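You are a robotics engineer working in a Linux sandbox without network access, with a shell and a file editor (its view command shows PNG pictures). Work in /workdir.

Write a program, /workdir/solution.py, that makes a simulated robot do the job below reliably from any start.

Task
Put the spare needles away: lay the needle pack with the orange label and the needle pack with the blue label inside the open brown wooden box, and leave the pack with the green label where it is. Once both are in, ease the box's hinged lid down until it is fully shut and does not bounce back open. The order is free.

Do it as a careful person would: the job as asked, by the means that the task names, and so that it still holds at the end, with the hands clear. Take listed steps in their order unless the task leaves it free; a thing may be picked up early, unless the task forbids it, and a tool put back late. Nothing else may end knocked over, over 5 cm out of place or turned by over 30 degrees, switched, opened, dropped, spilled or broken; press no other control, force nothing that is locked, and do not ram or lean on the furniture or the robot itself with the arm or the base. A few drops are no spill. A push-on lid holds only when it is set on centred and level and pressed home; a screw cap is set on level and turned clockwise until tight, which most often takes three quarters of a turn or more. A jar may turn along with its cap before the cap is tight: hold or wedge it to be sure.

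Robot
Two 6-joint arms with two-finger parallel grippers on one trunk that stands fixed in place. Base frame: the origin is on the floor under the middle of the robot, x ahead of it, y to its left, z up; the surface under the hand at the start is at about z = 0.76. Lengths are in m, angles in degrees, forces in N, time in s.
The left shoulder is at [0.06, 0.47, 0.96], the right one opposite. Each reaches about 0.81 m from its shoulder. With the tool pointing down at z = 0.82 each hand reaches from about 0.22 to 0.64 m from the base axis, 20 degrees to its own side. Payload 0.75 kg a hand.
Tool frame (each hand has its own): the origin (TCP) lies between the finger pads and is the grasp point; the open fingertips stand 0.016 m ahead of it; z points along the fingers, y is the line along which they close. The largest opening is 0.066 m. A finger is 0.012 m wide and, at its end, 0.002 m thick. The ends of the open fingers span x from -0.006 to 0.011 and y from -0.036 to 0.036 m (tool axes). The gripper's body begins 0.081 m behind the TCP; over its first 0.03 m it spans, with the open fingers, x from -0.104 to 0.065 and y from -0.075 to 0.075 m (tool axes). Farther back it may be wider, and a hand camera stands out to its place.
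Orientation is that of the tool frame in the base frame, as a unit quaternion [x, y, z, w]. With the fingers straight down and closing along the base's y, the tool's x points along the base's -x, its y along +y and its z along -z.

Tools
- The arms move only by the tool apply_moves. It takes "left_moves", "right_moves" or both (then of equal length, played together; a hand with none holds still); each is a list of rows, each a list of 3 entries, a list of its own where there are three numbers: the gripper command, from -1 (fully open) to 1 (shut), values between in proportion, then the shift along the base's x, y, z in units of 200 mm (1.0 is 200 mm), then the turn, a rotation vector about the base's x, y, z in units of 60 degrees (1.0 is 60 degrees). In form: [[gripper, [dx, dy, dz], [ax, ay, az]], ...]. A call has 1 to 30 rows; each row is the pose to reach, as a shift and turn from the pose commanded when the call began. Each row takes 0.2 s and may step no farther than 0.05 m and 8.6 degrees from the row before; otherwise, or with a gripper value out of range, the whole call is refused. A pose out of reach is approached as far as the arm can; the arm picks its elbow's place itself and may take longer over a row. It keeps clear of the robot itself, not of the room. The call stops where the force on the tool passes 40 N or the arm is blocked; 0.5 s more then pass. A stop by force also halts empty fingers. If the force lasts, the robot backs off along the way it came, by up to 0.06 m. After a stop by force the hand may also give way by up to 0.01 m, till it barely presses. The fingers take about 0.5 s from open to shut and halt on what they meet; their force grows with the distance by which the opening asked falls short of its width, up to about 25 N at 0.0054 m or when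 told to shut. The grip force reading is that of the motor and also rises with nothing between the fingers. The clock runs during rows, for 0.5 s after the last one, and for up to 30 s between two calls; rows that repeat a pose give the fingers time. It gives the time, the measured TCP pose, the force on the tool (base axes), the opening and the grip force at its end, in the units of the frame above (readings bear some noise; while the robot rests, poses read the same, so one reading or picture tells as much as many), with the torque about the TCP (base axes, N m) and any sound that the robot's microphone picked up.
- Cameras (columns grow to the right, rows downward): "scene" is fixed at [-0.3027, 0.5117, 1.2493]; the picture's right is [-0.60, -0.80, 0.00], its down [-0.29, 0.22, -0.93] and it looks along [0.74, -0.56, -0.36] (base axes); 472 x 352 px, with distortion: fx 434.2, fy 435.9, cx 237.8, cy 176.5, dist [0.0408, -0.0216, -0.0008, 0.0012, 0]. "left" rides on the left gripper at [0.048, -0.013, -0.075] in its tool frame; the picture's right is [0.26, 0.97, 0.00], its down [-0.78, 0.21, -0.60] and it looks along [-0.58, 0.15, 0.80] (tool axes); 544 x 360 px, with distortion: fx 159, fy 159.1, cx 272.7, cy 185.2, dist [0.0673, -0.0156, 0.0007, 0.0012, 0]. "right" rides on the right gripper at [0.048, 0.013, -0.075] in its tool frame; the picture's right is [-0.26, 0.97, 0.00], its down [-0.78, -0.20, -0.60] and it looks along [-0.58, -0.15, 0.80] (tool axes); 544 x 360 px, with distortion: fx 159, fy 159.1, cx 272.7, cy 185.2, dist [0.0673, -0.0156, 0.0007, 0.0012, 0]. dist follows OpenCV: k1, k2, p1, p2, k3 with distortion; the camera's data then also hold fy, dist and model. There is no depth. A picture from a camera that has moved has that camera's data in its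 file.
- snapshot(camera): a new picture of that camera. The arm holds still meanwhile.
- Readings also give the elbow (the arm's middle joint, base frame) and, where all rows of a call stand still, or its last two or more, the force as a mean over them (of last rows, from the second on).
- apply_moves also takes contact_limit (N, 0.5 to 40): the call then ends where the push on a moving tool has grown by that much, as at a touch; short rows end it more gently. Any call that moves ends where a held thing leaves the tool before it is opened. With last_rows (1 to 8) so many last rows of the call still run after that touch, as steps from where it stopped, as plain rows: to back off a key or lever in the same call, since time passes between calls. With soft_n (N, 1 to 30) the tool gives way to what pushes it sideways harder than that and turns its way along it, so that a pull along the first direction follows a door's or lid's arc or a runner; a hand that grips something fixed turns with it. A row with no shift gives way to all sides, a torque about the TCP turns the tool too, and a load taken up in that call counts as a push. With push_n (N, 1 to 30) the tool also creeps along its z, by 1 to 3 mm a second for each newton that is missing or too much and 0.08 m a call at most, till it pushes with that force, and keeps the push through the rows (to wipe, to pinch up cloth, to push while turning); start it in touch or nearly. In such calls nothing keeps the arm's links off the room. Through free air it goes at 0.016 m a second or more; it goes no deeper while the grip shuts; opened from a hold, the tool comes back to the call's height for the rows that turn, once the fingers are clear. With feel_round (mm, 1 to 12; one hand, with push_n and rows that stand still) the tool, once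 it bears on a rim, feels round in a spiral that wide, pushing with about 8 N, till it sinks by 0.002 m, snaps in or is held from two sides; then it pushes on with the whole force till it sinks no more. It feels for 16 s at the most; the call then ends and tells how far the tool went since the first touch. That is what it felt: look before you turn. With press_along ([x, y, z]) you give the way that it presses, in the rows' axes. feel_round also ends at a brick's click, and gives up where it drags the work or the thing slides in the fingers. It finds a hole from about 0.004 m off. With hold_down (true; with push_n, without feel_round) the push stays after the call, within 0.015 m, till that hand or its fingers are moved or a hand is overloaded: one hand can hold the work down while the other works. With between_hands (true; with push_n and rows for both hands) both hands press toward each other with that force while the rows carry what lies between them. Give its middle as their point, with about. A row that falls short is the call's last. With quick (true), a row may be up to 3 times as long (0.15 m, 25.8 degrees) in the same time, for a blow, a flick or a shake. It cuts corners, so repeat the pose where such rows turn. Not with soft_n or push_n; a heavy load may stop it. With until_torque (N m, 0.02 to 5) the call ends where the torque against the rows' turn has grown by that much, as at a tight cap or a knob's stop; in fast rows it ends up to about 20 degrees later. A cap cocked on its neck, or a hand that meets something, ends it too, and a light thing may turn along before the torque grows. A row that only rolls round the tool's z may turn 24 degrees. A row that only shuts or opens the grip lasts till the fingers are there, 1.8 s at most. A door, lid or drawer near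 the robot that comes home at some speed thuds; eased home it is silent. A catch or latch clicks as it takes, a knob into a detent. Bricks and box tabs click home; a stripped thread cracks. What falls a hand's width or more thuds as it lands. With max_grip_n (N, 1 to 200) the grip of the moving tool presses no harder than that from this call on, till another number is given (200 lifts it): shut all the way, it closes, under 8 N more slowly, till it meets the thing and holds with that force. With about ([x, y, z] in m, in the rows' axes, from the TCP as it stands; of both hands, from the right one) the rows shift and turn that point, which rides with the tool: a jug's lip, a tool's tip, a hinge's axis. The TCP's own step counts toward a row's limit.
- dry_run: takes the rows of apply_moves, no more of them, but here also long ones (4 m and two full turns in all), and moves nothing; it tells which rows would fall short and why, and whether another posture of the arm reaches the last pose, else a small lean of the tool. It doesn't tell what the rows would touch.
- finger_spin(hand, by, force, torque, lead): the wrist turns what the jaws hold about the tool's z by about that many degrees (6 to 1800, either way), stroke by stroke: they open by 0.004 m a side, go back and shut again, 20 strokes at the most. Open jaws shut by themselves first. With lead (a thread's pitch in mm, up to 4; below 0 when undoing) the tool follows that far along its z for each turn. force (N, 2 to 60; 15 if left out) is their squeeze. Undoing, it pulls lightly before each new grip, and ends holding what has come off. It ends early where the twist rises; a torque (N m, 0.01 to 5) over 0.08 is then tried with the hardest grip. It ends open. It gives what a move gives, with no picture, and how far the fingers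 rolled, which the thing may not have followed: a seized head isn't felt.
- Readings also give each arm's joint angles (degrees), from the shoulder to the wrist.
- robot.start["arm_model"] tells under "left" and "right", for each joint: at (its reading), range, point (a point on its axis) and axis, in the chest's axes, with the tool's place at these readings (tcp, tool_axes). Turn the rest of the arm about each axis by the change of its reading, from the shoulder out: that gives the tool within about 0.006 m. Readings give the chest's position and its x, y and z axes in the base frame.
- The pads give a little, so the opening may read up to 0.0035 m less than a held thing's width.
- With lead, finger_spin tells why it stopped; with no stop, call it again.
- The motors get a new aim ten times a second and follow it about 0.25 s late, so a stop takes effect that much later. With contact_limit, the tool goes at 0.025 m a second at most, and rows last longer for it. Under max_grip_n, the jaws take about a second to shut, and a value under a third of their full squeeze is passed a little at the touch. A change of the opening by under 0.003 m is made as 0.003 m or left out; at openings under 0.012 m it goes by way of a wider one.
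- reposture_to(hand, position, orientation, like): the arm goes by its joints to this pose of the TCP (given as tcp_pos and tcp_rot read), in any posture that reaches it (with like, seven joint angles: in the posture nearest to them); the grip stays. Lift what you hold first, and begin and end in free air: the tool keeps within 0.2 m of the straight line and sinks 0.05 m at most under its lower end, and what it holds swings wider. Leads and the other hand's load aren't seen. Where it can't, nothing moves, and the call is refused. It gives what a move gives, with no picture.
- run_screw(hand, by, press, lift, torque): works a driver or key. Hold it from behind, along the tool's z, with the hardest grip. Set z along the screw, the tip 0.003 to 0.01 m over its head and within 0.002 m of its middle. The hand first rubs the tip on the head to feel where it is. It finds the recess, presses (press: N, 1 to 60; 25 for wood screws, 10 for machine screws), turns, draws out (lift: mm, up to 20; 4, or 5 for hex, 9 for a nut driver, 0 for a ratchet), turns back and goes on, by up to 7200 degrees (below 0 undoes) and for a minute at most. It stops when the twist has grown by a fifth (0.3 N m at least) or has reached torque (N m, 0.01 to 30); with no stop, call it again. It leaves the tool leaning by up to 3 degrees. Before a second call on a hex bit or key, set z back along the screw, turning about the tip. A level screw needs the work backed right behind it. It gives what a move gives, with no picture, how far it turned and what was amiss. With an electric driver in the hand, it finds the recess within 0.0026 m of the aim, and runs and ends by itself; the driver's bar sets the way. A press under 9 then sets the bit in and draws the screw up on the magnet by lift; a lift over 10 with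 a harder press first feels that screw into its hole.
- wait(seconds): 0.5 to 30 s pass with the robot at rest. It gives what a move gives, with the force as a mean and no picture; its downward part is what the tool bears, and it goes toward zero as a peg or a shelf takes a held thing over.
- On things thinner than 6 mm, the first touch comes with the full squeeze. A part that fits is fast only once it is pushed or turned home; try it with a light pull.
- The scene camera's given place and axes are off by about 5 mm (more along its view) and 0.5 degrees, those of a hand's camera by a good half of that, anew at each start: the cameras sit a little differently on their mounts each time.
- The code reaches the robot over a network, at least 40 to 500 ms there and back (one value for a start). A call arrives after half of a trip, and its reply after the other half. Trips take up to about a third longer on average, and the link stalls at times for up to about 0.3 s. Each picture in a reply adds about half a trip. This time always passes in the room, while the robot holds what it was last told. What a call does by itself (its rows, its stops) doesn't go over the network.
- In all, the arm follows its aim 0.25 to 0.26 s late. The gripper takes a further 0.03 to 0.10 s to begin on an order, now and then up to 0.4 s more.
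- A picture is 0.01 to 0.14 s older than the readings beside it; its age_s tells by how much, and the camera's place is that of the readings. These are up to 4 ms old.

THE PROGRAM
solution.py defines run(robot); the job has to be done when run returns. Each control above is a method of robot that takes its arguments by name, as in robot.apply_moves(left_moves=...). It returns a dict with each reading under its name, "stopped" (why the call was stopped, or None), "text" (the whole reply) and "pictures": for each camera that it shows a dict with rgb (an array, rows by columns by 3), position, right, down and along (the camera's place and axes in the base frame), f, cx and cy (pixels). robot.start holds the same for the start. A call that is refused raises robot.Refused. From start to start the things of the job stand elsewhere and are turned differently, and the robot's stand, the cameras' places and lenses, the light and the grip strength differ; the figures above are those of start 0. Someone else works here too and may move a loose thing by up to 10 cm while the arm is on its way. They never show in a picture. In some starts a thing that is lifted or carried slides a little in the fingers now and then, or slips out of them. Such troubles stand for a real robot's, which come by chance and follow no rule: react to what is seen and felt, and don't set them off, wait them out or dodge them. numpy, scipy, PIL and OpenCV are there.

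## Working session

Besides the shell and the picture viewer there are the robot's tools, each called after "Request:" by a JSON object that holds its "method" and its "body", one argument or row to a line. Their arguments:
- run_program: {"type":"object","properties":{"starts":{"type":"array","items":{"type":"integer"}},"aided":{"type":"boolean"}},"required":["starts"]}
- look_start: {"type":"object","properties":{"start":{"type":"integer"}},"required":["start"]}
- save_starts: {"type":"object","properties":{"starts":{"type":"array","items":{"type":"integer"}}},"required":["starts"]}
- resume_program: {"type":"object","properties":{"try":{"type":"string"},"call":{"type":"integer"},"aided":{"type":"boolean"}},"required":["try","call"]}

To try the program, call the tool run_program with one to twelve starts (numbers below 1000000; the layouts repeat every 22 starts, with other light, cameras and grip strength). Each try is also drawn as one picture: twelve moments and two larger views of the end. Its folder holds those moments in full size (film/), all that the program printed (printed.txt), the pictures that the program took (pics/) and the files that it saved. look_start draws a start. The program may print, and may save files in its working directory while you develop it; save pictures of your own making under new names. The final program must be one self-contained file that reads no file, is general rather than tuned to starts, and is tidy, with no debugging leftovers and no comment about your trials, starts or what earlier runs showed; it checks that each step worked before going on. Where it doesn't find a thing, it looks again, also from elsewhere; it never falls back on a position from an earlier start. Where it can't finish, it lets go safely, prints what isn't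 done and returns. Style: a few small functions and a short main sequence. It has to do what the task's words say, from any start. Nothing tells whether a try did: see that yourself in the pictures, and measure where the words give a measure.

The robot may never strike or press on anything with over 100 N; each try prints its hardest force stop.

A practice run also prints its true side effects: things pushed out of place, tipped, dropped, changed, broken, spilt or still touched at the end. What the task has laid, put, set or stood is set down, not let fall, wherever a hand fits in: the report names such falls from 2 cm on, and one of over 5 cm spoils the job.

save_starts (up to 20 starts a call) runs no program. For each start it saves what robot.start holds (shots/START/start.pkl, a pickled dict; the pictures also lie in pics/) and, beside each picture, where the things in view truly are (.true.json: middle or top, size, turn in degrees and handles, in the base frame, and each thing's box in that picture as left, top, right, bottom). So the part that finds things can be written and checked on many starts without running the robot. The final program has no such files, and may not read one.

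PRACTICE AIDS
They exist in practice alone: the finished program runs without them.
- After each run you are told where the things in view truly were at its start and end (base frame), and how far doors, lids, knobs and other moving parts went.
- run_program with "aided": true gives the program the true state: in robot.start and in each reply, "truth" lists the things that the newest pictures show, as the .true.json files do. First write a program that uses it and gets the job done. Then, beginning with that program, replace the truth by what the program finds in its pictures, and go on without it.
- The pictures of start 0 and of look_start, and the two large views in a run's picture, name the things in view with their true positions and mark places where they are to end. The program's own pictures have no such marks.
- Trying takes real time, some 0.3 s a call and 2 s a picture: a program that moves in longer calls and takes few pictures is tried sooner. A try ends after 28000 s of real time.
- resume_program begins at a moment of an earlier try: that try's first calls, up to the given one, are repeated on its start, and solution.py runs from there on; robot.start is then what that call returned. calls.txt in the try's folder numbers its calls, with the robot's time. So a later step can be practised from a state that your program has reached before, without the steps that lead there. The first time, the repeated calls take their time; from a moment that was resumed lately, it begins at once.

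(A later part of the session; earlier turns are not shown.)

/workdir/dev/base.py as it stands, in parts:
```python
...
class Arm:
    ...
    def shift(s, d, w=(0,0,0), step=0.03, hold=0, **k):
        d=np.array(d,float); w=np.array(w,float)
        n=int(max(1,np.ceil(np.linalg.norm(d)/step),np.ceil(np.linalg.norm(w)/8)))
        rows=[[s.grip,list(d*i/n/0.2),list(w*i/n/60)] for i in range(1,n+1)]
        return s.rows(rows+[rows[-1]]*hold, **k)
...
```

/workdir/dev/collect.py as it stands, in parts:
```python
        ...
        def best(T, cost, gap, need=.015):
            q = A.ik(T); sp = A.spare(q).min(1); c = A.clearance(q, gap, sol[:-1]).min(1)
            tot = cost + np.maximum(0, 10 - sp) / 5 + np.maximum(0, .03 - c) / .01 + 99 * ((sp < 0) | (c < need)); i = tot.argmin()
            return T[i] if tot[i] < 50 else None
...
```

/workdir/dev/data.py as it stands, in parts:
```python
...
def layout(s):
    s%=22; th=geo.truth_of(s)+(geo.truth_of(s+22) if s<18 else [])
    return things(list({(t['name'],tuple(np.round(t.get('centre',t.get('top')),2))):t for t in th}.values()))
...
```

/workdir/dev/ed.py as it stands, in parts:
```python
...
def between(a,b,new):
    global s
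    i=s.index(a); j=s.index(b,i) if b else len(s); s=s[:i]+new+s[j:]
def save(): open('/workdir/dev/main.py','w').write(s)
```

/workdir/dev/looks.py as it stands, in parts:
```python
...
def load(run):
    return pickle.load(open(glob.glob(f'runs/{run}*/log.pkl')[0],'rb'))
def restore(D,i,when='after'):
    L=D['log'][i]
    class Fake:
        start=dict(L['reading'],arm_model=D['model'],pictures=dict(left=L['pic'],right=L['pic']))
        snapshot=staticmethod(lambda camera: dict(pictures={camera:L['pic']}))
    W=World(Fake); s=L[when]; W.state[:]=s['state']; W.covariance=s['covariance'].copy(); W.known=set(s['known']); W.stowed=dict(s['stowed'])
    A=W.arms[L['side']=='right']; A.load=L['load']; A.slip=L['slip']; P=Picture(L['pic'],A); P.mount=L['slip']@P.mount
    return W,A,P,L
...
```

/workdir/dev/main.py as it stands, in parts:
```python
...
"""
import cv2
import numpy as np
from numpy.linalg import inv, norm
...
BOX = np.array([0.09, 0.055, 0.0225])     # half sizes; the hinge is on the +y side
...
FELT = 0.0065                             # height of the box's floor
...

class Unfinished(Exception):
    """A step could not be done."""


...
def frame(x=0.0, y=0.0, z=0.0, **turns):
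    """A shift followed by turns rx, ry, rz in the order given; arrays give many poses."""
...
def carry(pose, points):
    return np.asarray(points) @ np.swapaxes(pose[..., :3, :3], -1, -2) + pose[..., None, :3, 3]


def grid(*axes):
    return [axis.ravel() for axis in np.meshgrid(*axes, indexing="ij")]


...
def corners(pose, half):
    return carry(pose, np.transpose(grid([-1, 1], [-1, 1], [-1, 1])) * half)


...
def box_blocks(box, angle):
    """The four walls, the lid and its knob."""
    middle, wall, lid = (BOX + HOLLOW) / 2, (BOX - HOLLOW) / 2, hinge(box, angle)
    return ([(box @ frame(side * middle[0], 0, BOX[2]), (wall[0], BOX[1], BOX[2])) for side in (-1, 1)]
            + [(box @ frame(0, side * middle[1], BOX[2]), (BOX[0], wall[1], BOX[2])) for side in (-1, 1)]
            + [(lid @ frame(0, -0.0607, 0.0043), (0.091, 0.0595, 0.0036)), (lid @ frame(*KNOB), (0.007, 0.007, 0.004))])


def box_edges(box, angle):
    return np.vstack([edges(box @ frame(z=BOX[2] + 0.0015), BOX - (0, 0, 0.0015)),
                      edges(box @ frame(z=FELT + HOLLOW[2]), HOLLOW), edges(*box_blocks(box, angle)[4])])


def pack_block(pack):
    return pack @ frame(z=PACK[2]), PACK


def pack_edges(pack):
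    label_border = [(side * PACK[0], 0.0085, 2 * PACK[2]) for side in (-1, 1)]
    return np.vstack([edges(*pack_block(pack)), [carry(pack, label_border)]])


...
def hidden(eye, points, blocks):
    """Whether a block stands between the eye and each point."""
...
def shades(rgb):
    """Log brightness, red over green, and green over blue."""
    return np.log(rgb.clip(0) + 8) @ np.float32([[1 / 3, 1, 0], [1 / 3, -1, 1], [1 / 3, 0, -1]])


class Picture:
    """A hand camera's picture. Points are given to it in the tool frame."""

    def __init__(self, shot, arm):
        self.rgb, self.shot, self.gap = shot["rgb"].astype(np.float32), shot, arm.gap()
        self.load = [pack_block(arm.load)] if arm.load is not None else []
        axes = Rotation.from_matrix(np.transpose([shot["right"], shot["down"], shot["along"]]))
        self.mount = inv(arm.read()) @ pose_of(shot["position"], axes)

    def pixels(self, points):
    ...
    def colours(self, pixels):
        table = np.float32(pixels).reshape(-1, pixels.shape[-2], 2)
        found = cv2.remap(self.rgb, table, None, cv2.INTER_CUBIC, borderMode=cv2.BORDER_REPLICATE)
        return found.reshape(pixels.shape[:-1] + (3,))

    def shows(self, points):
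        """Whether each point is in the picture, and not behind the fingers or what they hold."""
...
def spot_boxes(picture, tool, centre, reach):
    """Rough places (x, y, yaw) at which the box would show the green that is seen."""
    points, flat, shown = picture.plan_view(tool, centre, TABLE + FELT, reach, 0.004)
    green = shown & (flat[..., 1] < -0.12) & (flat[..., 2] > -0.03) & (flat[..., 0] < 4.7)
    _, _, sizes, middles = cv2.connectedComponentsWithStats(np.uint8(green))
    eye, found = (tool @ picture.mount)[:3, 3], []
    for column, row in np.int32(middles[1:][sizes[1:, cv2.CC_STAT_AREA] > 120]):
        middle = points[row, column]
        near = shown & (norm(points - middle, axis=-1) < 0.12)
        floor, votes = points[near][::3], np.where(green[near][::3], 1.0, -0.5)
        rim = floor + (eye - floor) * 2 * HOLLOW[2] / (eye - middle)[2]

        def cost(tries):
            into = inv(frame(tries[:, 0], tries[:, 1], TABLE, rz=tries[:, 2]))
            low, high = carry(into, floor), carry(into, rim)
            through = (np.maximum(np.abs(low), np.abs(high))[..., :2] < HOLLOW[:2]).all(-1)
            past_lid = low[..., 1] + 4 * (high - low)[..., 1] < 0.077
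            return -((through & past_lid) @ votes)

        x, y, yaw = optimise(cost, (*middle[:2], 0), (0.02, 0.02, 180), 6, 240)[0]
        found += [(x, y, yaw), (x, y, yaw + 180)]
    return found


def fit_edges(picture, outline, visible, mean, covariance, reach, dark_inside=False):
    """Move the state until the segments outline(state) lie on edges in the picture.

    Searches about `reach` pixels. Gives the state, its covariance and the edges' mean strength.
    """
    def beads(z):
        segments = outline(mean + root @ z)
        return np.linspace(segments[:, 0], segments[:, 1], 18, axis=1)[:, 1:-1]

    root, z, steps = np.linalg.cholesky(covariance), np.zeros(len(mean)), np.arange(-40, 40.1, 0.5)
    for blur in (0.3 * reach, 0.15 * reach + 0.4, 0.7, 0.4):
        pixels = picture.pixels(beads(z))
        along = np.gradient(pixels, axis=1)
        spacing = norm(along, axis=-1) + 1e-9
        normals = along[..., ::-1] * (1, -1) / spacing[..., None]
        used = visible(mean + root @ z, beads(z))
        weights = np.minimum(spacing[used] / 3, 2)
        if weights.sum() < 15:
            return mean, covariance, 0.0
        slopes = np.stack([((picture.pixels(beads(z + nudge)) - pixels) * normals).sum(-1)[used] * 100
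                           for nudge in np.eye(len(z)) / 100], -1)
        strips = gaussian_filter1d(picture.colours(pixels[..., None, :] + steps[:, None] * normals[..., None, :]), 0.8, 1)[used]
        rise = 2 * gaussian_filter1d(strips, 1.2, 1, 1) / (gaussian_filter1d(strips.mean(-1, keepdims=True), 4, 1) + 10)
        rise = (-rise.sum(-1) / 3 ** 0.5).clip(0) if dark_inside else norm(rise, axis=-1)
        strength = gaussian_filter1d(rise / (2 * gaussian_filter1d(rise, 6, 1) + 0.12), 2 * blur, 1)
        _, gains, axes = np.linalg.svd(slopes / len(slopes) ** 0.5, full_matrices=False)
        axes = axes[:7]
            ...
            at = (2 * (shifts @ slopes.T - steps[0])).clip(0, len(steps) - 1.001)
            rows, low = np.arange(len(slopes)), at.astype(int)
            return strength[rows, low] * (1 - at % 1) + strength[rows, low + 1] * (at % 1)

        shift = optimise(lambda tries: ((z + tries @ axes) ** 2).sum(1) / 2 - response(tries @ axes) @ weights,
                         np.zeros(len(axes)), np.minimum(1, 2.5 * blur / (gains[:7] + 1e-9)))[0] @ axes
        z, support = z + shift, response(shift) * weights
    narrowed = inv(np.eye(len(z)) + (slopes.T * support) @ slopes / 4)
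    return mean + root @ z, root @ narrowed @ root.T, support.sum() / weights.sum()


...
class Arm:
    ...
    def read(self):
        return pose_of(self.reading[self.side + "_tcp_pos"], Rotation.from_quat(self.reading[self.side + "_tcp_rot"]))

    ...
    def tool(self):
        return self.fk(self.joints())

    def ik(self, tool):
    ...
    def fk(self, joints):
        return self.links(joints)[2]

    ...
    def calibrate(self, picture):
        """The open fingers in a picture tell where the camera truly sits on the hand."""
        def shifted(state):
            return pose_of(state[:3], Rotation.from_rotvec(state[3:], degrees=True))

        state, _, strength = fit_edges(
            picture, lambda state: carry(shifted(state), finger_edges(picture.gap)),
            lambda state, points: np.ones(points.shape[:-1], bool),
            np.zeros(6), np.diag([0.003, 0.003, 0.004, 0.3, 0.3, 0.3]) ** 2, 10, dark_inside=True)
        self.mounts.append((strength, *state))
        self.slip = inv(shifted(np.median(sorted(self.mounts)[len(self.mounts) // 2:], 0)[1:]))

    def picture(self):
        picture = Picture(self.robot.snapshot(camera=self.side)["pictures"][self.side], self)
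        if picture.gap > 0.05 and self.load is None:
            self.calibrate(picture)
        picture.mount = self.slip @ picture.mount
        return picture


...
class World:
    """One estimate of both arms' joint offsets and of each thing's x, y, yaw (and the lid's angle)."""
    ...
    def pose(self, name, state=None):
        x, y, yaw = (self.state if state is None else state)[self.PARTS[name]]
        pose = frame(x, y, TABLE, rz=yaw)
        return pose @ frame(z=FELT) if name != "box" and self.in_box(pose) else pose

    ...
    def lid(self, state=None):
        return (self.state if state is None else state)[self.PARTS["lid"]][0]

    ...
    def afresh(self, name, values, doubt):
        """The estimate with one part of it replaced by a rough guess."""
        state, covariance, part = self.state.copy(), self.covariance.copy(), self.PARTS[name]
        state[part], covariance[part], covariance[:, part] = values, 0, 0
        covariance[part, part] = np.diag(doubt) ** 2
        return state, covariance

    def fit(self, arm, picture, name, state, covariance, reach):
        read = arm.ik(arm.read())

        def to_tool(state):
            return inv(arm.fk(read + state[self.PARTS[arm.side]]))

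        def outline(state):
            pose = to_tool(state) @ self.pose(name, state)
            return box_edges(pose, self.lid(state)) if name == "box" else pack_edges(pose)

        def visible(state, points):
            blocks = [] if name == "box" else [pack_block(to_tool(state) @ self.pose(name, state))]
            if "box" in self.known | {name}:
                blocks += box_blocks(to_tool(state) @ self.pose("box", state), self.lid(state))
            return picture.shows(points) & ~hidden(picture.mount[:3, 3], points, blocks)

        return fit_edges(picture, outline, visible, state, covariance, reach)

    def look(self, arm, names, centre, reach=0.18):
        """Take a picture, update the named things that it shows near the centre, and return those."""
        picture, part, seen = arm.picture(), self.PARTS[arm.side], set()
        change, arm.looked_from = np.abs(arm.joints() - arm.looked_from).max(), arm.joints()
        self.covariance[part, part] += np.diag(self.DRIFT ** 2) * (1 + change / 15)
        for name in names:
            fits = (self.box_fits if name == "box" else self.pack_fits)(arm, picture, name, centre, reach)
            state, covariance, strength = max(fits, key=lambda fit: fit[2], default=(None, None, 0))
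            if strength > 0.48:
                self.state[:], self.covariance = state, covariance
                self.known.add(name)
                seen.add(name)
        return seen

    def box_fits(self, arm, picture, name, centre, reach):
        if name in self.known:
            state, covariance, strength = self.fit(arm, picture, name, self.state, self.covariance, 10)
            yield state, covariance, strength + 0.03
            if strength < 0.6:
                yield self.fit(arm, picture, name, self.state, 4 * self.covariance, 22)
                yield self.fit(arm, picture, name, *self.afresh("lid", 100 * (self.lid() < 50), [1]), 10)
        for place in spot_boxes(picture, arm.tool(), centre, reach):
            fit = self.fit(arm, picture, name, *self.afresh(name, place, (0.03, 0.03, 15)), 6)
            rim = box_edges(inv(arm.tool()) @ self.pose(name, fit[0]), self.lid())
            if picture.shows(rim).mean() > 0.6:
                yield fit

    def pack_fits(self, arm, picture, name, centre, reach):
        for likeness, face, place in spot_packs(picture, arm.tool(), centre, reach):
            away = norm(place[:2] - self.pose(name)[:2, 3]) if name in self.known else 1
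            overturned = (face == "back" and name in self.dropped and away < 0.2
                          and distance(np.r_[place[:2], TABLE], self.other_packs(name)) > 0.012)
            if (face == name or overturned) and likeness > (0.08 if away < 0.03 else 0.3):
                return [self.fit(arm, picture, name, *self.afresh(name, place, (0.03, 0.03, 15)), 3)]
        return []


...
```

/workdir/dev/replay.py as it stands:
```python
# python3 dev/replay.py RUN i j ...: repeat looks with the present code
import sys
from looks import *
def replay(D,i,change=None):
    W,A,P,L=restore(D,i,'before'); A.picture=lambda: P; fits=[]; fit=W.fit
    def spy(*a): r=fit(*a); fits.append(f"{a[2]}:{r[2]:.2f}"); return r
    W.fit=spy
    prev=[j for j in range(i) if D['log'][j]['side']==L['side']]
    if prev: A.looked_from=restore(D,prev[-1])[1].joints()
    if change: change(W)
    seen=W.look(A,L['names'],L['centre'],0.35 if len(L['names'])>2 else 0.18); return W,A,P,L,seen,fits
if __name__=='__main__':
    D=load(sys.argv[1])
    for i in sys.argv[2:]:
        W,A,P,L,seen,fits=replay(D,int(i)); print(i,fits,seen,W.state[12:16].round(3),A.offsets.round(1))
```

View /workdir/dev/a.png

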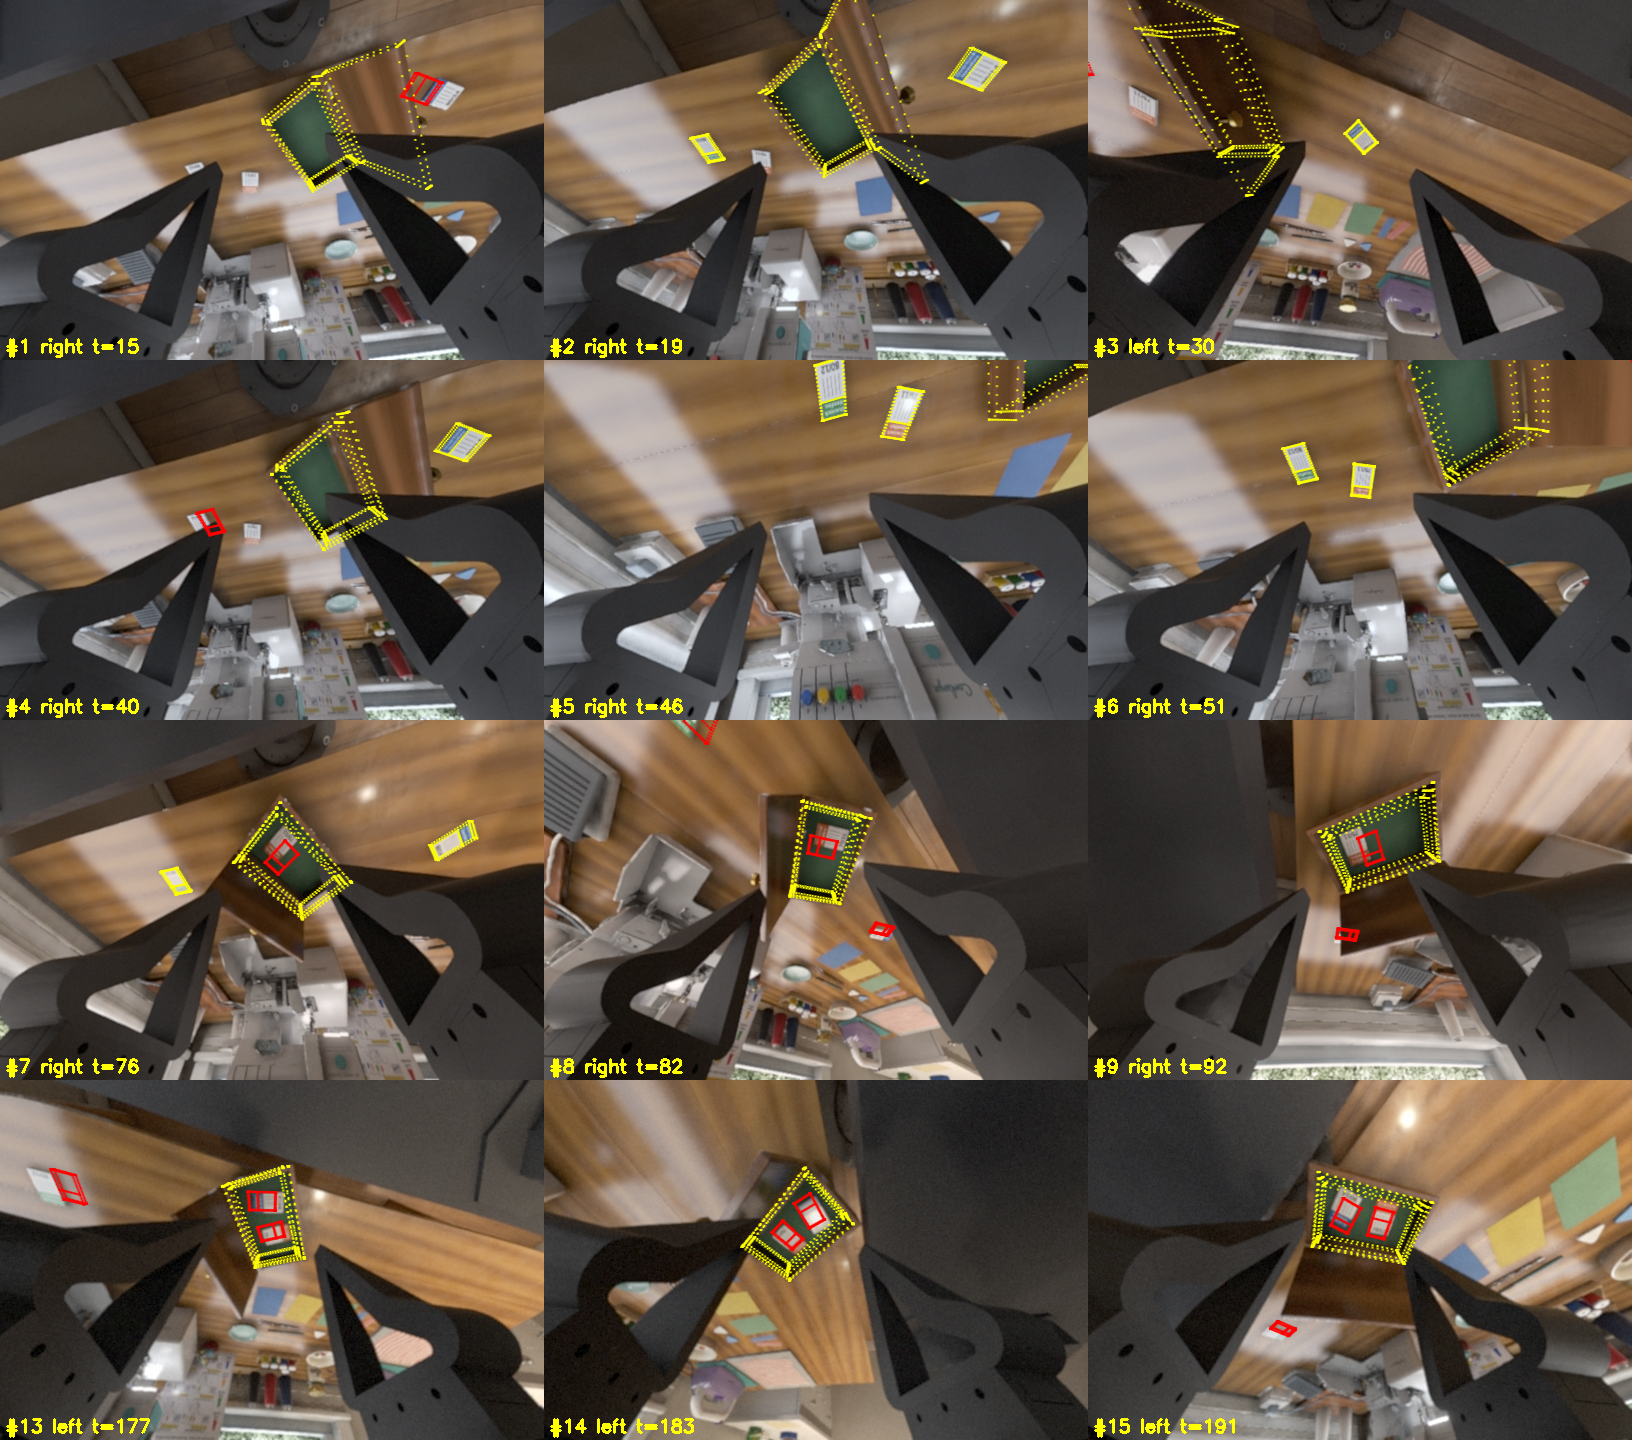

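```bash
cd /workdir && for s in 14 20 8; do echo == $s; grep LOOK runs/013_start$s/log.txt | sed -E 's/seen=.*(box=[^]]*\]).*lid=/\1 lid=/; s/seen=.*lid=/lid=/; s/ cpu.*//' | cut -c1-200 | sed -n '1,24p' | awk -v s=$s '(s==14)||(s==20&&NR>4&&NR<9)||(s==8&&NR>16)'; done
```

```text
== 14
  LOOK#0 left blue:0.79 lid=100.0 off=[0.0, 0.1, 0.1, -0.4, 0.2, 0.1]
  LOOK#1 right box:0.67 box:0.50 orange:0.88 green:0.79 box=[0.404, -0.11, -281.758] lid=99.9 off=[0.0, -0.2, -0.3, 0.5, 1.6, -0.4]
  LOOK#2 right box:0.60 box:0.60 box:0.55 box:0.46 box:0.59 orange:0.86 blue:0.73 green:0.75 box=[0.401, -0.108, -280.263] lid=100.1 off=[0.0, -0.3, -0.2, 0.8, 1.5, -2.0]
  LOOK#3 right box:0.65 orange:0.84 box=[0.401, -0.109, -280.822] lid=100.0 off=[-0.1, -0.3, -0.0, 0.4, 1.6, -1.4]
  LOOK#4 right box:0.62 orange:0.95 box=[0.401, -0.109, -280.895] lid=100.0 off=[-0.1, -0.3, 0.4, 0.6, 1.0, -1.3]
  LOOK#5 right box:0.73 orange:0.95 box=[0.401, -0.11, -280.964] lid=100.0 off=[-0.2, -0.4, 0.5, 0.4, 0.9, -1.6]
  LOOK#6 right box:0.59 box:0.59 box:0.60 box:0.58 box:0.59 box=[0.401, -0.11, -281.098] lid=100.1 off=[-0.1, -0.5, 0.5, 0.7, 1.0, -1.4]
  LOOK#7 right box:0.60 box:0.60 box:0.48 orange:0.97 green:0.75 box=[0.402, -0.11, -281.255] lid=100.2 off=[-0.1, -0.5, 0.1, 0.7, 1.4, -1.2]
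  LOOK#8 left box:0.59 box:0.59 box:0.51 box:0.59 box:0.50 orange:0.80 blue:0.82 box=[0.401, -0.11, -281.143] lid=100.2 off=[0.4, 0.0, -0.0, -1.0, 2.8, -1.0]
  LOOK#9 left box:0.00 box:0.00 box:0.00 blue:0.85 lid=100.2 off=[0.4, 0.2, 0.1, -1.1, 2.7, -1.0]
  LOOK#10 left box:0.00 box:0.00 box:0.00 blue:0.87 lid=100.2 off=[0.2, -0.0, 0.1, -0.8, 3.2, -1.2]
  LOOK#11 left box:0.53 box:0.53 box:0.57 box:0.51 box:0.53 orange:0.00 blue:0.82 box=[0.4, -0.107, -281.118] lid=1.3 off=[-0.1, 0.4, -0.1, 0.3, 4.3, -1.3]
== 20
  LOOK#4 right box:0.74 orange:0.95 box=[0.371, 0.09, -262.423] lid=99.9 off=[-0.6, 0.4, -0.8, -1.2, -0.0, -3.6]
  LOOK#5 right box:0.57 box:0.53 box:0.72 box:0.58 box:0.51 box=[0.372, 0.09, -262.09] lid=-0.2 off=[-1.6, 0.0, -0.8, -2.3, 1.0, -4.2]
  LOOK#6 left box:0.62 box:0.64 box:0.67 orange:0.00 blue:0.75 box=[0.381, 0.08, 275.17] lid=-0.3 off=[-0.2, 0.5, -2.1, -1.9, 0.2, -1.5]
  LOOK#7 left box:0.46 box:0.80 box:0.44 box:0.68 box:0.68 orange:0.00 blue:0.83 box=[0.383, 0.076, 274.939] lid=-1.2 off=[0.3, -2.4, -3.9, -1.9, -0.3, -0.5]
== 8
  LOOK#16 left box:0.61 box:0.61 box:0.58 box=[0.382, -0.005, -23.155] lid=99.7 off=[-1.5, 0.8, -1.1, 3.9, 0.1, -1.6]
  LOOK#17 left box:0.59 box:0.59 box:0.65 box:0.39 box:0.33 orange:0.00 blue:0.00 box=[0.383, -0.006, -23.184] lid=-0.6 off=[-2.2, -0.7, -1.8, 3.1, 1.6, -1.3]
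  LOOK#18 left box:0.76 box:0.79 box:0.74 orange:0.00 blue:0.00 box=[0.383, -0.005, -23.235] lid=-0.7 off=[-2.5, -2.0, -3.0, 1.4, 3.0, -1.3]
  LOOK#19 left box:0.80 box:0.79 box:0.79 orange:0.00 blue:0.00 box=[0.383, -0.005, -23.201] lid=-0.5 off=[-1.4, -2.0, -3.0, 3.7, 5.0, -1.0]
  LOOK#20 left box:0.60 box:0.62 box:0.61 blue:0.00 box=[0.383, -0.006, -23.3] lid=-0.1 off=[-1.5, -2.3, -3.2, 2.8, 5.2, -1.0]
  LOOK#21 right box:0.59 box:0.61 box:0.68 box:0.58 box:0.62 blue:0.92 box=[0.384, -0.005, -23.052] lid=100.1 off=[1.4, 1.5, -1.9, -4.8, 2.4, 2.5]
  LOOK#22 right box:0.68 box:0.55 box:0.68 orange:1.02 blue:0.86 green:0.68 box=[0.384, -0.005, -22.935] lid=99.5 off=[1.7, 1.5, -2.2, -5.6, 2.6, 2.8]
  LOOK#23 right box:0.67 box:0.53 box:0.67 orange:1.01 blue:0.86 green:0.74 box=[0.384, -0.005, -22.894] lid=99.4 off=[1.7, 1.5, -2.3, -5.5, 2.7, 2.9]
```

```bash
cd /workdir && export OMP_NUM_THREADS=1 OPENBLAS_NUM_THREADS=1 && cat > dev/felt.py <<'E'
import sys
from looks import *
for run in sys.argv[1:]:
  for f in sorted(glob.glob(f'runs/{run}*/log.pkl')):
    D=pickle.load(open(f,'rb')); out=[]
    for i,L in enumerate(D['log']):
        if 'box' not in L['after']['known']: continue
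        W,A,P,L=restore(D,i); box=inv(A.tool())@W.pose('box')
        pts=carry(box,np.transpose(grid(np.linspace(-0.075,0.075,16),np.linspace(-0.04,0.04,9),[FELT])))
        pts=pts[P.shows(pts)&~hidden(P.mount[:3,3],pts,box_blocks(box,100))]
        if len(pts)<8: continue
        fl=shades(P.colours(P.pixels(pts)[None]))[0]
        g=(fl[:,1]<-0.12)&(fl[:,2]>-0.03)&(fl[:,0]<4.7)
        out.append(f"{i}{'S' if W.lid()<50 else ''}{'' if 'box' in L['seen'] else '?'}:{g.mean()*100:.0f}"+(f"/{len(pts)}" if len(pts)<40 else ''))
    print(f.split('/')[1],' '.join(out))
E
python3 dev/felt.py 011 012 013
```

```text
011_start0 0:90 1:100 5:73/22 8?:0 9?:0 11?:0 14?:0 17?:0 20:0 23?:0 24?:0 25?:0 26?:0 27?:0 28?:0
011_start2 0:100 1:100 2:100 3?:100/34 4?:100/10 5:92 6:81 7:73/22 10:73 11:64 12:64
011_start3 0:97 1:93 2:92 3:100/21 5:96 6:81 7:40/10 10:72 11:58 12:53
011_start5 2:76 3:89 7:100 8:67 9:82 10:45 15:21 16?:0
012_start0 0:90 1:100 5:87 6:83 7:81 8:55 9:64/25 10:76 11:67 12:67 15:67 18S:0
012_start12 7:96 8:94 9:99 12:100 13:79 14:88/33 17:77 18:61 19:63 22S:0
012_start3 0:96 1:94 2:91 5:98 6:83 7:33/9 10:72 11:64 12:55 15S:0
012_start5 2:74 3:89 7:100 8:68 9:82 10:59 12:86 13:58 14:53 17S:0
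013_start14 1:100 2:99 3:25/12 6:88 7:77 8:65 11S:59
013_start16 0:100 4:94/18 7:100 8:81 9:68 10:58/24 11:82/11 12S:72 13S:53 14S:46 15S:53 16S:55 21?:0 22S:45 28S:55 31S:48
013_start17 0:93 1:90 4:88 5:82 6:73 9:66 10:65 11:63 14S:0
013_start20 0:100 1:100 2:100 5S:68 6S:68 7S:78 8S:76 9S:67 10S:59 12S:54/13 14S:52 15S:66 21S:69 22S:100/8 24S:79/14
013_start4 1:93 2:100 4S:76 5:100/11 6S:80
013_start6 1:99 2:100 3:80 6S:84 7S:54 8S:78 9S:73 11S:77 16S:100/33 17S:48 22S:100/12 23S:79
013_start7 1:97 2:99 3:94 4:100 9:88 10:80 12:0/11 14:64 15:62 16:64 19S:0
013_start8 6:96 7:93 8:90 11:81 12:80 13:83 16:69 17S:50 18S:42 19S:56 20S:37 21:52 22:56 23:56 26S:0
```

```bash
cd /workdir && export OMP_NUM_THREADS=1 OPENBLAS_NUM_THREADS=1 && python3 - <<'E'
import sys; sys.path.insert(0,'dev'); from ed import *
rep('''class Picture:
''','''def like_felt(shade):
    return (shade[..., 1] < -0.12) & (shade[..., 2] > -0.03) & (shade[..., 0] < 4.7)


class Picture:
''')
rep("green = shown & (flat[..., 1] < -0.12) & (flat[..., 2] > -0.03) & (flat[..., 0] < 4.7)","green = shown & like_felt(flat)")
between("    def fit(self, arm","    def look(",'''    def seen_from(self, arm, name, state):
        """A thing's pose in the tool frame."""
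        return inv(arm.fk(arm.ik(arm.read()) + state[self.PARTS[arm.side]])) @ self.pose(name, state)

    def fit(self, arm, picture, name, state, covariance, reach):
        def outline(state):
            pose = self.seen_from(arm, name, state)
            return box_edges(pose, self.lid(state)) if name == "box" else pack_edges(pose)

        def visible(state, points):
            blocks = [] if name == "box" else [pack_block(self.seen_from(arm, name, state))]
            if "box" in self.known | {name}:
                blocks += box_blocks(self.seen_from(arm, "box", state), self.lid(state))
            return picture.shows(points) & ~hidden(picture.mount[:3, 3], points, blocks)

        return fit_edges(picture, outline, visible, state, covariance, reach)

    def lid_up(self, arm, picture, state):
        """The lid is up if the felt floor shows. Where the picture cannot tell, it is as it was."""
        box = self.seen_from(arm, "box", state)
        floor = carry(box, np.transpose(grid(np.linspace(-0.075, 0.075, 16), np.linspace(-0.04, 0.04, 9), [FELT])))
        floor = floor[picture.shows(floor) & ~hidden(picture.mount[:3, 3], floor, box_blocks(box, 100))]
        if len(floor) < 30:
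            return self.lid() > 50
        return like_felt(shades(picture.colours(picture.pixels(floor)))).mean() > 0.15

''')
between("    def box_fits(","    def pack_fits(",'''    def box_fits(self, arm, picture, name, centre, reach):
        """Fits from where the box was last seen, and from wherever its felt shows."""
        fits = []
        if name in self.known:
            state, covariance, strength = self.fit(arm, picture, name, self.state, self.covariance, 10)
            fits.append((state, covariance, strength + 0.03))
            if strength < 0.6:
                fits.append(self.fit(arm, picture, name, self.state, 4 * self.covariance, 22))
        if name in self.known and self.lid_up(arm, picture, self.state) != (self.lid() > 50):
            fits.append(self.fit(arm, picture, name, *self.afresh("lid", 100 * (self.lid() < 50), [1]), 10))
        for place in spot_boxes(picture, arm.tool(), centre, reach):
            fit = self.fit(arm, picture, name, *self.afresh(name, place, (0.03, 0.03, 15)), 6)
            if picture.shows(box_edges(self.seen_from(arm, name, fit[0]), self.lid())).mean() > 0.6:
                fits.append(fit)
        return [fit for fit in fits if self.lid_up(arm, picture, fit[0]) == (self.lid(fit[0]) > 50)]

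''')
save()
E
cat > dev/seq.py <<'E'
# python3 dev/seq.py RUN...: repeat all looks of runs in order with the present code; errors against the layout
import sys, re, data
from looks import *
from multiprocessing import Pool
def one(f):
    D=pickle.load(open(f,'rb')); s=int(re.search(r'start(\d+)',f)[1]); T=data.layout(s); out=[]; W=None; prev=None
    for i,L in enumerate(D['log']):
        W0,A0,P,L=restore(D,i,'before')
        if W is None: W=W0
        else:
            ch=W0.state!=prev['state']; W.state[ch]=W0.state[ch]; W.covariance+=W0.covariance-prev['covariance']; W.stowed=W0.stowed
        A=W.arms[L['side']=='right']; A.reading=A0.reading; A.load=A0.load; A.picture=lambda: P; prev=L['after']
        fits={}; fit=World.fit
        def spy(*a): r=fit(W,*a); fits.setdefault(a[2],[]).append(r[2]); return r
        W.fit=spy
        seen=W.look(A,L['names'],L['centre'],0.35 if len(L['names'])>2 else 0.18)
        t=f"{i}{L['side'][0]}:"
        if 'box' in seen:
            e=W.state[12:15]-T['box']; t+=f"X{max(fits['box'])*100:.0f}({norm(e[:2])*1000:.0f},{(e[2]+180)%360-180:.0f})"+('S' if W.lid()<50 else '')
        elif 'box' in fits and max(fits['box'])>0.35: t+=f"x{max(fits['box'])*100:.0f}"
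        out.append(t+''.join(n[0] for n in sorted(seen) if n!='box'))
    return f.split('/')[1]+' '+' '.join(out)
if __name__=='__main__':
    for r in Pool(2).imap(one,[f for run in sys.argv[1:] for f in sorted(glob.glob(f'runs/{run}*/log.pkl'))]): print(r)
E
time python3 dev/seq.py 013
```

```text
013_start14 0l:b 1r:X67(3,0)go 2r:X60(6,2)bgo 3r:X65(6,1)o 4r:X62(6,1)o 5r:X73(6,1)o 6r:X59(6,1) 7r:X60(5,1)go 8l:X59(6,1)bo 9l:b 10l:b 11l:X53(7,1)bo
013_start16 0l:X52(2,-1)bo 1r:X76(2,-2)go 2r:o 3r:o 4r:X70(2,-1)go 5l:X62(3,-2)o 6l:X56(3,-2)o 7l:X54(1,-1) 8l:X55(1,-1)bo 9l:X60(1,-1)b 10l:X56(6,0)b 11l:X64(5,-1)b 12l:X56(5,-0) 13l:X57(7,-0)bo 14l:X57(6,-0)o 15l:X57(6,-0)bo 16l:X54(6,-0)bo 17r:X62(6,-1)g 18r: 19l: 20r:g 21l:X62(4,-0) 22l:X55(4,0)bo 23r:X79(1,0)g 24r:g 25l: 26r: 27l: 28l:X58(1,1)bo 29r:g 30r: 31l:X54(1,0)bo 32r: 33l:
013_start17 0l:X59(12,5)o 1r:X67(10,2)o 2l:X72(4,1)o 3l:X77(6,1)o 4l:X59(2,1) 5l:X56(2,1)bo 6l:X58(2,1)bo 7l:b 8l:b 9l:X60(2,1) 10l:X56(2,1)bo 11l:X57(2,1)bo 12l:X71(2,1) 13l:X69(2,1) 14l:X63(11,-0)S
013_start20 0l:X64(9,3)bo 1l:X62(9,4)bo 2r:X64(9,3)go 3r:X64(8,3)o 4r:X74(9,3)o 5r:X58(8,2) 6l:X63(6,2)bo 7l:X54(7,2)bo 8l:X66(7,2)o 9l:X69(7,1)b 10r:X62(4,-1)go 11r: 12l:X83(5,-2) 13r:g 14l:X56(3,-1) 15l:X63(3,-1)bo 16r:X62(3,-1)g 17r:g 18l:x36b 19r: 20l:b 21l:X63(1,-1)bo 22r:X63(1,-1)g 23r: 24l:X61(4,-2) 25r: 26l:X73(4,-2)b
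013_start4 0l:x35b 1r:X52(23,-3) 2r:X61(7,-0)bg 3l:X71(8,-1)b 4r:X48(9,-1)b 5r:X62(8,-1)go 6r:X59(8,-1)go
013_start6 0l:x80b 1r:X58(5,-2)go 2r:X63(5,-1)bg 3r:X52(7,-2)go 4r:X51(8,-1)o 5r:x39o 6r:X57(9,-2) 7r:X62(9,-2)bgo 8r:X58(9,-2)bo 9r:X61(9,-2)o 10l:X76(5,-1)bo 11r:X60(5,-1)go 12r: 13l:b 14r:g 15l:b 16l:X84(3,-1)b 17r:X60(4,-1)go 18r:X46(5,-0)g 19l:x37 20r: 21l: 22l:X97(4,-0)b 23r:X60(5,-0)go 24r:g 25l:x45b 26r:g 27l:
013_start7 0l:x82b 1r:X71(4,4)g 2r:X71(7,1) 3l:X81(5,1)b 4r:X71(5,1)g 5r:go 6r:X71(5,0)go 7r:o 8r:o 9r:X74(5,0) 10r:X73(5,0)o 11l:X65(7,-0)b 12l:X66(7,-0)b 13l:b 14l:X78(6,-0) 15l:X76(5,-0)bgo 16r:X71(6,-0)bgo 17r:X73(6,-0) 18r:X70(6,-0) 19r:X74(14,2)S
013_start8 0l:x62bo 1r:x66go 2r:go 3l: 4r: 5l:b 6l:X61(5,-1)b 7l:X59(9,0)bg 8r:X61(5,-1)go 9r:X62(5,-1)o 10r:X93(5,-1)o 11r:X63(4,-1) 12r:X66(5,-0)go 13l:X69(4,-1)b 14l:b 15l:b 16l:X61(4,-1) 17l:X59(4,-1)bgo 18l:X61(4,-1)bo 19l:X62(3,-1)bo 20l:X60(3,-1)b 21r:X74(2,-1)b 22r:X68(2,-1)bgo 23r:X67(2,-1)bgo 24l:X62(3,-1) 25l:X65(3,-1) 26l:X60(11,1)Sg
real	2m49.075s
user	4m51.441s
sys	0m3.073s
```

```bash
cd /workdir && export OMP_NUM_THREADS=1 OPENBLAS_NUM_THREADS=1 && cat > dev/shift.py <<'E'
# looks before laying and before the knob, with the box's prior displaced
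import sys
from replay import *
from multiprocessing import Pool
def one(job):
    f,i=job; D=pickle.load(open(f,'rb')); W0,A0,P,L=restore(D,i); good=W0.seen_from(A0,'box',W0.state); out=[]; rnd=np.random.default_rng(i)
    for d in (0,0.015,0.03,0.05,0.08):
        a=rnd.uniform(0,6.28); best=[0]
        def change(W):
            W.state[12:15]+=(d*np.cos(a),d*np.sin(a),rnd.normal()*d*150); bf=W.box_fits
            def spy(*a):
                r=bf(*a); b=max(r,key=lambda x:x[2],default=None)
                if b: best[:]=[b[2],norm(corners(W.seen_from(a[0],'box',b[0]),BOX)-corners(good,BOX),axis=1).max(),norm(corners(W.pose('box',b[0]),BOX)-corners(W.pose('box'),BOX),axis=1).max()]
                return r
            W.box_fits=spy
        replay(D,i,change)
        out.append('-' if len(best)==1 else f"{best[0]*100:.0f}"+(f"!{best[1]*1000:.0f}" if best[1]>0.006 else '')+('m' if best[2]>.02 else ''))
    return f"{f.split('/')[1]} {i} {'lay' if L['load'] is not None else 'knob'} "+' '.join(out)
if __name__=='__main__':
    jobs=[]
    for run in sys.argv[1:]:
        for f in sorted(glob.glob(f'runs/{run}*/log.pkl')):
            D=pickle.load(open(f,'rb'))
            jobs+=[(f,i) for i,L in enumerate(D['log']) if L['names']==['box'] and L['seen'] and L['after']['state'][15]>50 and L['before']['state'][15]>50]
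    for r in Pool(2).imap(one,jobs): print(r)
E
time python3 dev/shift.py 012 013 | paste - - | column -t -s$'\t'
```

```text
bash: column: command not found

real	0m48.528s
user	1m34.074s
sys	0m1.285s
```

```bash
cd /workdir && export OMP_NUM_THREADS=1 OPENBLAS_NUM_THREADS=1 && python3 dev/shift.py 012 013 | paste - -
```

```text
012_start0 5 lay 75 76 71 39!28 27!118	012_start0 10 lay 72 68 69 54!42 35!94
012_start0 16 knob 73 73 62m 27!76 38!110	012_start0 17 knob 75 63!11 47!28 46!59 31!83
012_start12 12 lay 67 64 60!13m 29!39 39!109	012_start12 17 lay 72 69 49 49!36 44!78
012_start12 20 knob 79 78 75 34!78 41!83	012_start12 21 knob 81 51!21 45!39 57!60 52!95
012_start3 5 lay 63 63 50!9 35!62 29!119	012_start3 10 lay 61 58 46!24 38!92 59!114
012_start3 13 knob 59 59 55 40!31 37!85	012_start3 14 knob 63 41!31 40!37 34!54 36!90
012_start5 7 lay 79 79 76!10 64!46 47!74m	012_start5 12 lay 75 71 70 48!13 31!114
012_start5 15 knob 85 78!9 56!58 33!72 52!74	012_start5 16 knob 89 60!12 39!31 28!75 42!96
013_start14 6 lay 62 53!12 60m 31!40 34!97	013_start16 7 lay 57 56 54 42!13 35!99
013_start17 4 lay 61 61 54!14 41!35 45!94	013_start17 9 lay 63 63 42!33 36!45 26!106
013_start17 12 knob 75 75 55!24 34!60 36!93	013_start17 13 knob 72 70 47!29 45!52 43!93
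013_start7 9 lay 77 75 69!7 54!17 26!96	013_start7 14 lay 81 80 67!10 62!21 3!95
013_start7 17 knob 77 66!13 76 49!40 21!77	013_start7 18 knob 73 70 32!35 27!59 24!124
013_start8 11 lay 66 65 60m 43!34 26!109	013_start8 16 lay 64 63 63 39!50 42!25
013_start8 24 knob 62!7 62!9 63!9 33!142 45!115	013_start8 25 knob 69 55!26 33!50 35!57 61!123
```

```bash
cd /workdir && export OMP_NUM_THREADS=1 OPENBLAS_NUM_THREADS=1 && cp dev/main.py dev/main_v4.py && python3 - <<'E'
import sys; sys.path.insert(0,'dev'); from ed import *
rep('''import cv2
''','''from collections import namedtuple

import cv2
''')
rep('''

class Unfinished(''','''
Fit = namedtuple("Fit", "state covariance strength evidence")


class Unfinished(''')
rep("Searches about `reach` pixels. Gives the state, its covariance and the edges' mean strength.","Searches about `reach` pixels. The fit's strength is the edges' mean, its evidence their sum above chance.")
rep("return mean, covariance, 0.0","return Fit(mean, covariance, 0.0, 0.0)")
rep("    return mean + root @ z, root @ narrowed @ root.T, support.sum() / weights.sum()","    return Fit(mean + root @ z, root @ narrowed @ root.T, support.sum() / weights.sum(), (support - 0.35 * weights).sum() - z @ z / 2)")
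rep("state, _, strength = fit_edges(","fit = fit_edges(")
rep("self.mounts.append((strength, *state))","self.mounts.append((fit.strength, *fit.state))")
rep('''            state, covariance, strength = max(fits, key=lambda fit: fit[2], default=(None, None, 0))
            if strength > 0.48:
                self.state[:], self.covariance = state, covariance
''','''            best = max(fits, key=lambda fit: fit.evidence, default=None)
            if best and best.strength > 0.45:
                self.state[:], self.covariance = best.state, best.covariance
''')
between("    def box_fits(","    def pack_fits(",'''    def box_fits(self, arm, picture, name, centre, reach):
        """Fits where the box was last seen; then, with a handicap, wherever its felt shows or it may have been pushed."""
        fits, places = [], spot_boxes(picture, arm.tool(), centre, reach)
        if name in self.known:
            fits = [self.fit(arm, picture, name, self.state, doubt * self.covariance, pixels) for doubt, pixels in ((1, 10), (4, 22))]
            if self.lid_up(arm, picture, self.state) != (self.lid() > 50):
                fits.append(self.fit(arm, picture, name, *self.afresh("lid", 100 * (self.lid() < 50), [1]), 10))
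            places += list(self.state[self.PARTS[name]] + np.transpose(grid(*[np.linspace(-0.08, 0.08, 5)] * 2, [0])))
        for place in places:
            fit = self.fit(arm, picture, name, *self.afresh(name, place, (0.03, 0.03, 15)), 20)
            fits.append(fit._replace(evidence=fit.evidence - 10))
        return [fit for fit in fits if self.lid_up(arm, picture, fit.state) == (self.lid(fit.state) > 50)]

''')
save()
s=open('dev/shift.py').read()
s=s.replace("key=lambda x:x[2]","key=lambda x:x[3]").replace("best[:]=[b[2],","best[:]=[(b[2],b[3]),").replace('f"{best[0]*100:.0f}"','f"{best[0][0]*100:.0f}/{best[0][1]:.0f}"')
open('dev/shift.py','w').write(s)
E
time python3 dev/shift.py 012 013 | paste - -
```

```text
012_start0 5 lay 72/124 73/130 73/116m 73/115m 73/114m	012_start0 10 lay 70/103 68/92 69/91 69/91m 69/91m
012_start0 16 knob 73/63 73/62 73/49m 73/48m 73/48m	012_start0 17 knob 75/63 73/48 73/48m 73/50m 73/48m
012_start12 12 lay 65/97 64/89 65/87m 65/87m 65/88m	012_start12 17 lay 68/75 68/71 69/66m 69/67m 69/68m
012_start12 20 knob 75/74 75/70 76/65m 76/64m 76/65m	012_start12 21 knob 79/70 79/60m 79/60m 78/60m 79/60m
012_start3 5 lay 60/81 60/77 60/70m 60/70m 60/70m	012_start3 10 lay 58/49 59/41 59/41m 59/41m 59/41m
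012_start3 13 knob 57/39 57/36 55/30 57/28m 57/29m	012_start3 14 knob 61/38 60/26m 60/26m 60/26m 60/26m
012_start5 7 lay 78/135 78/134 78/126m 77/125m 77/125m	012_start5 12 lay 72/99 71/92 72/89m 72/89m 72/89m
012_start5 15 knob 83/81 79/71 83/71m 82/71m 83/71m	012_start5 16 knob 86/66 88/57 88/57m 88/57m 88/57m
013_start14 6 lay 59/85 60/77 60/77m 60/77m 60/77m	013_start16 7 lay 54/60 53/56!8 54/48m 54/48m 54/49m
013_start17 4 lay 59/71 59/64 59/64m 59/64m 59/64m	013_start17 9 lay 60/80 60/78 60/70m 61/70m 60/69m
013_start17 12 knob 74/61 72/58 75/53m 75/53m 74/52m	013_start17 13 knob 70/57 70/51 70/47m 70/47m 70/47m
013_start7 9 lay 74/126 74/120 75/117m 74/117m 75/117m	013_start7 14 lay 79/138 79/132 79/128m 79/128m 79/128m
013_start7 17 knob 74/70 74/61m 74/67 74/60m 74/61m	013_start7 18 knob 71/63 70/53 71/52m 71/51m 61/33m
013_start8 11 lay 63/88 62/82 63/79m 63/79m 63/79m	013_start8 16 lay 61/84 61/82 60/78 61/74m 61/74m
013_start8 24 knob 62/38!7 62/40!9 63/41!9 40/-4!100m 45/10!115	013_start8 25 knob 68/45 67/34m 67/34m 67/34m 66/31m
real	6m33.147s
user	12m54.482s
sys	0m1.645s
```

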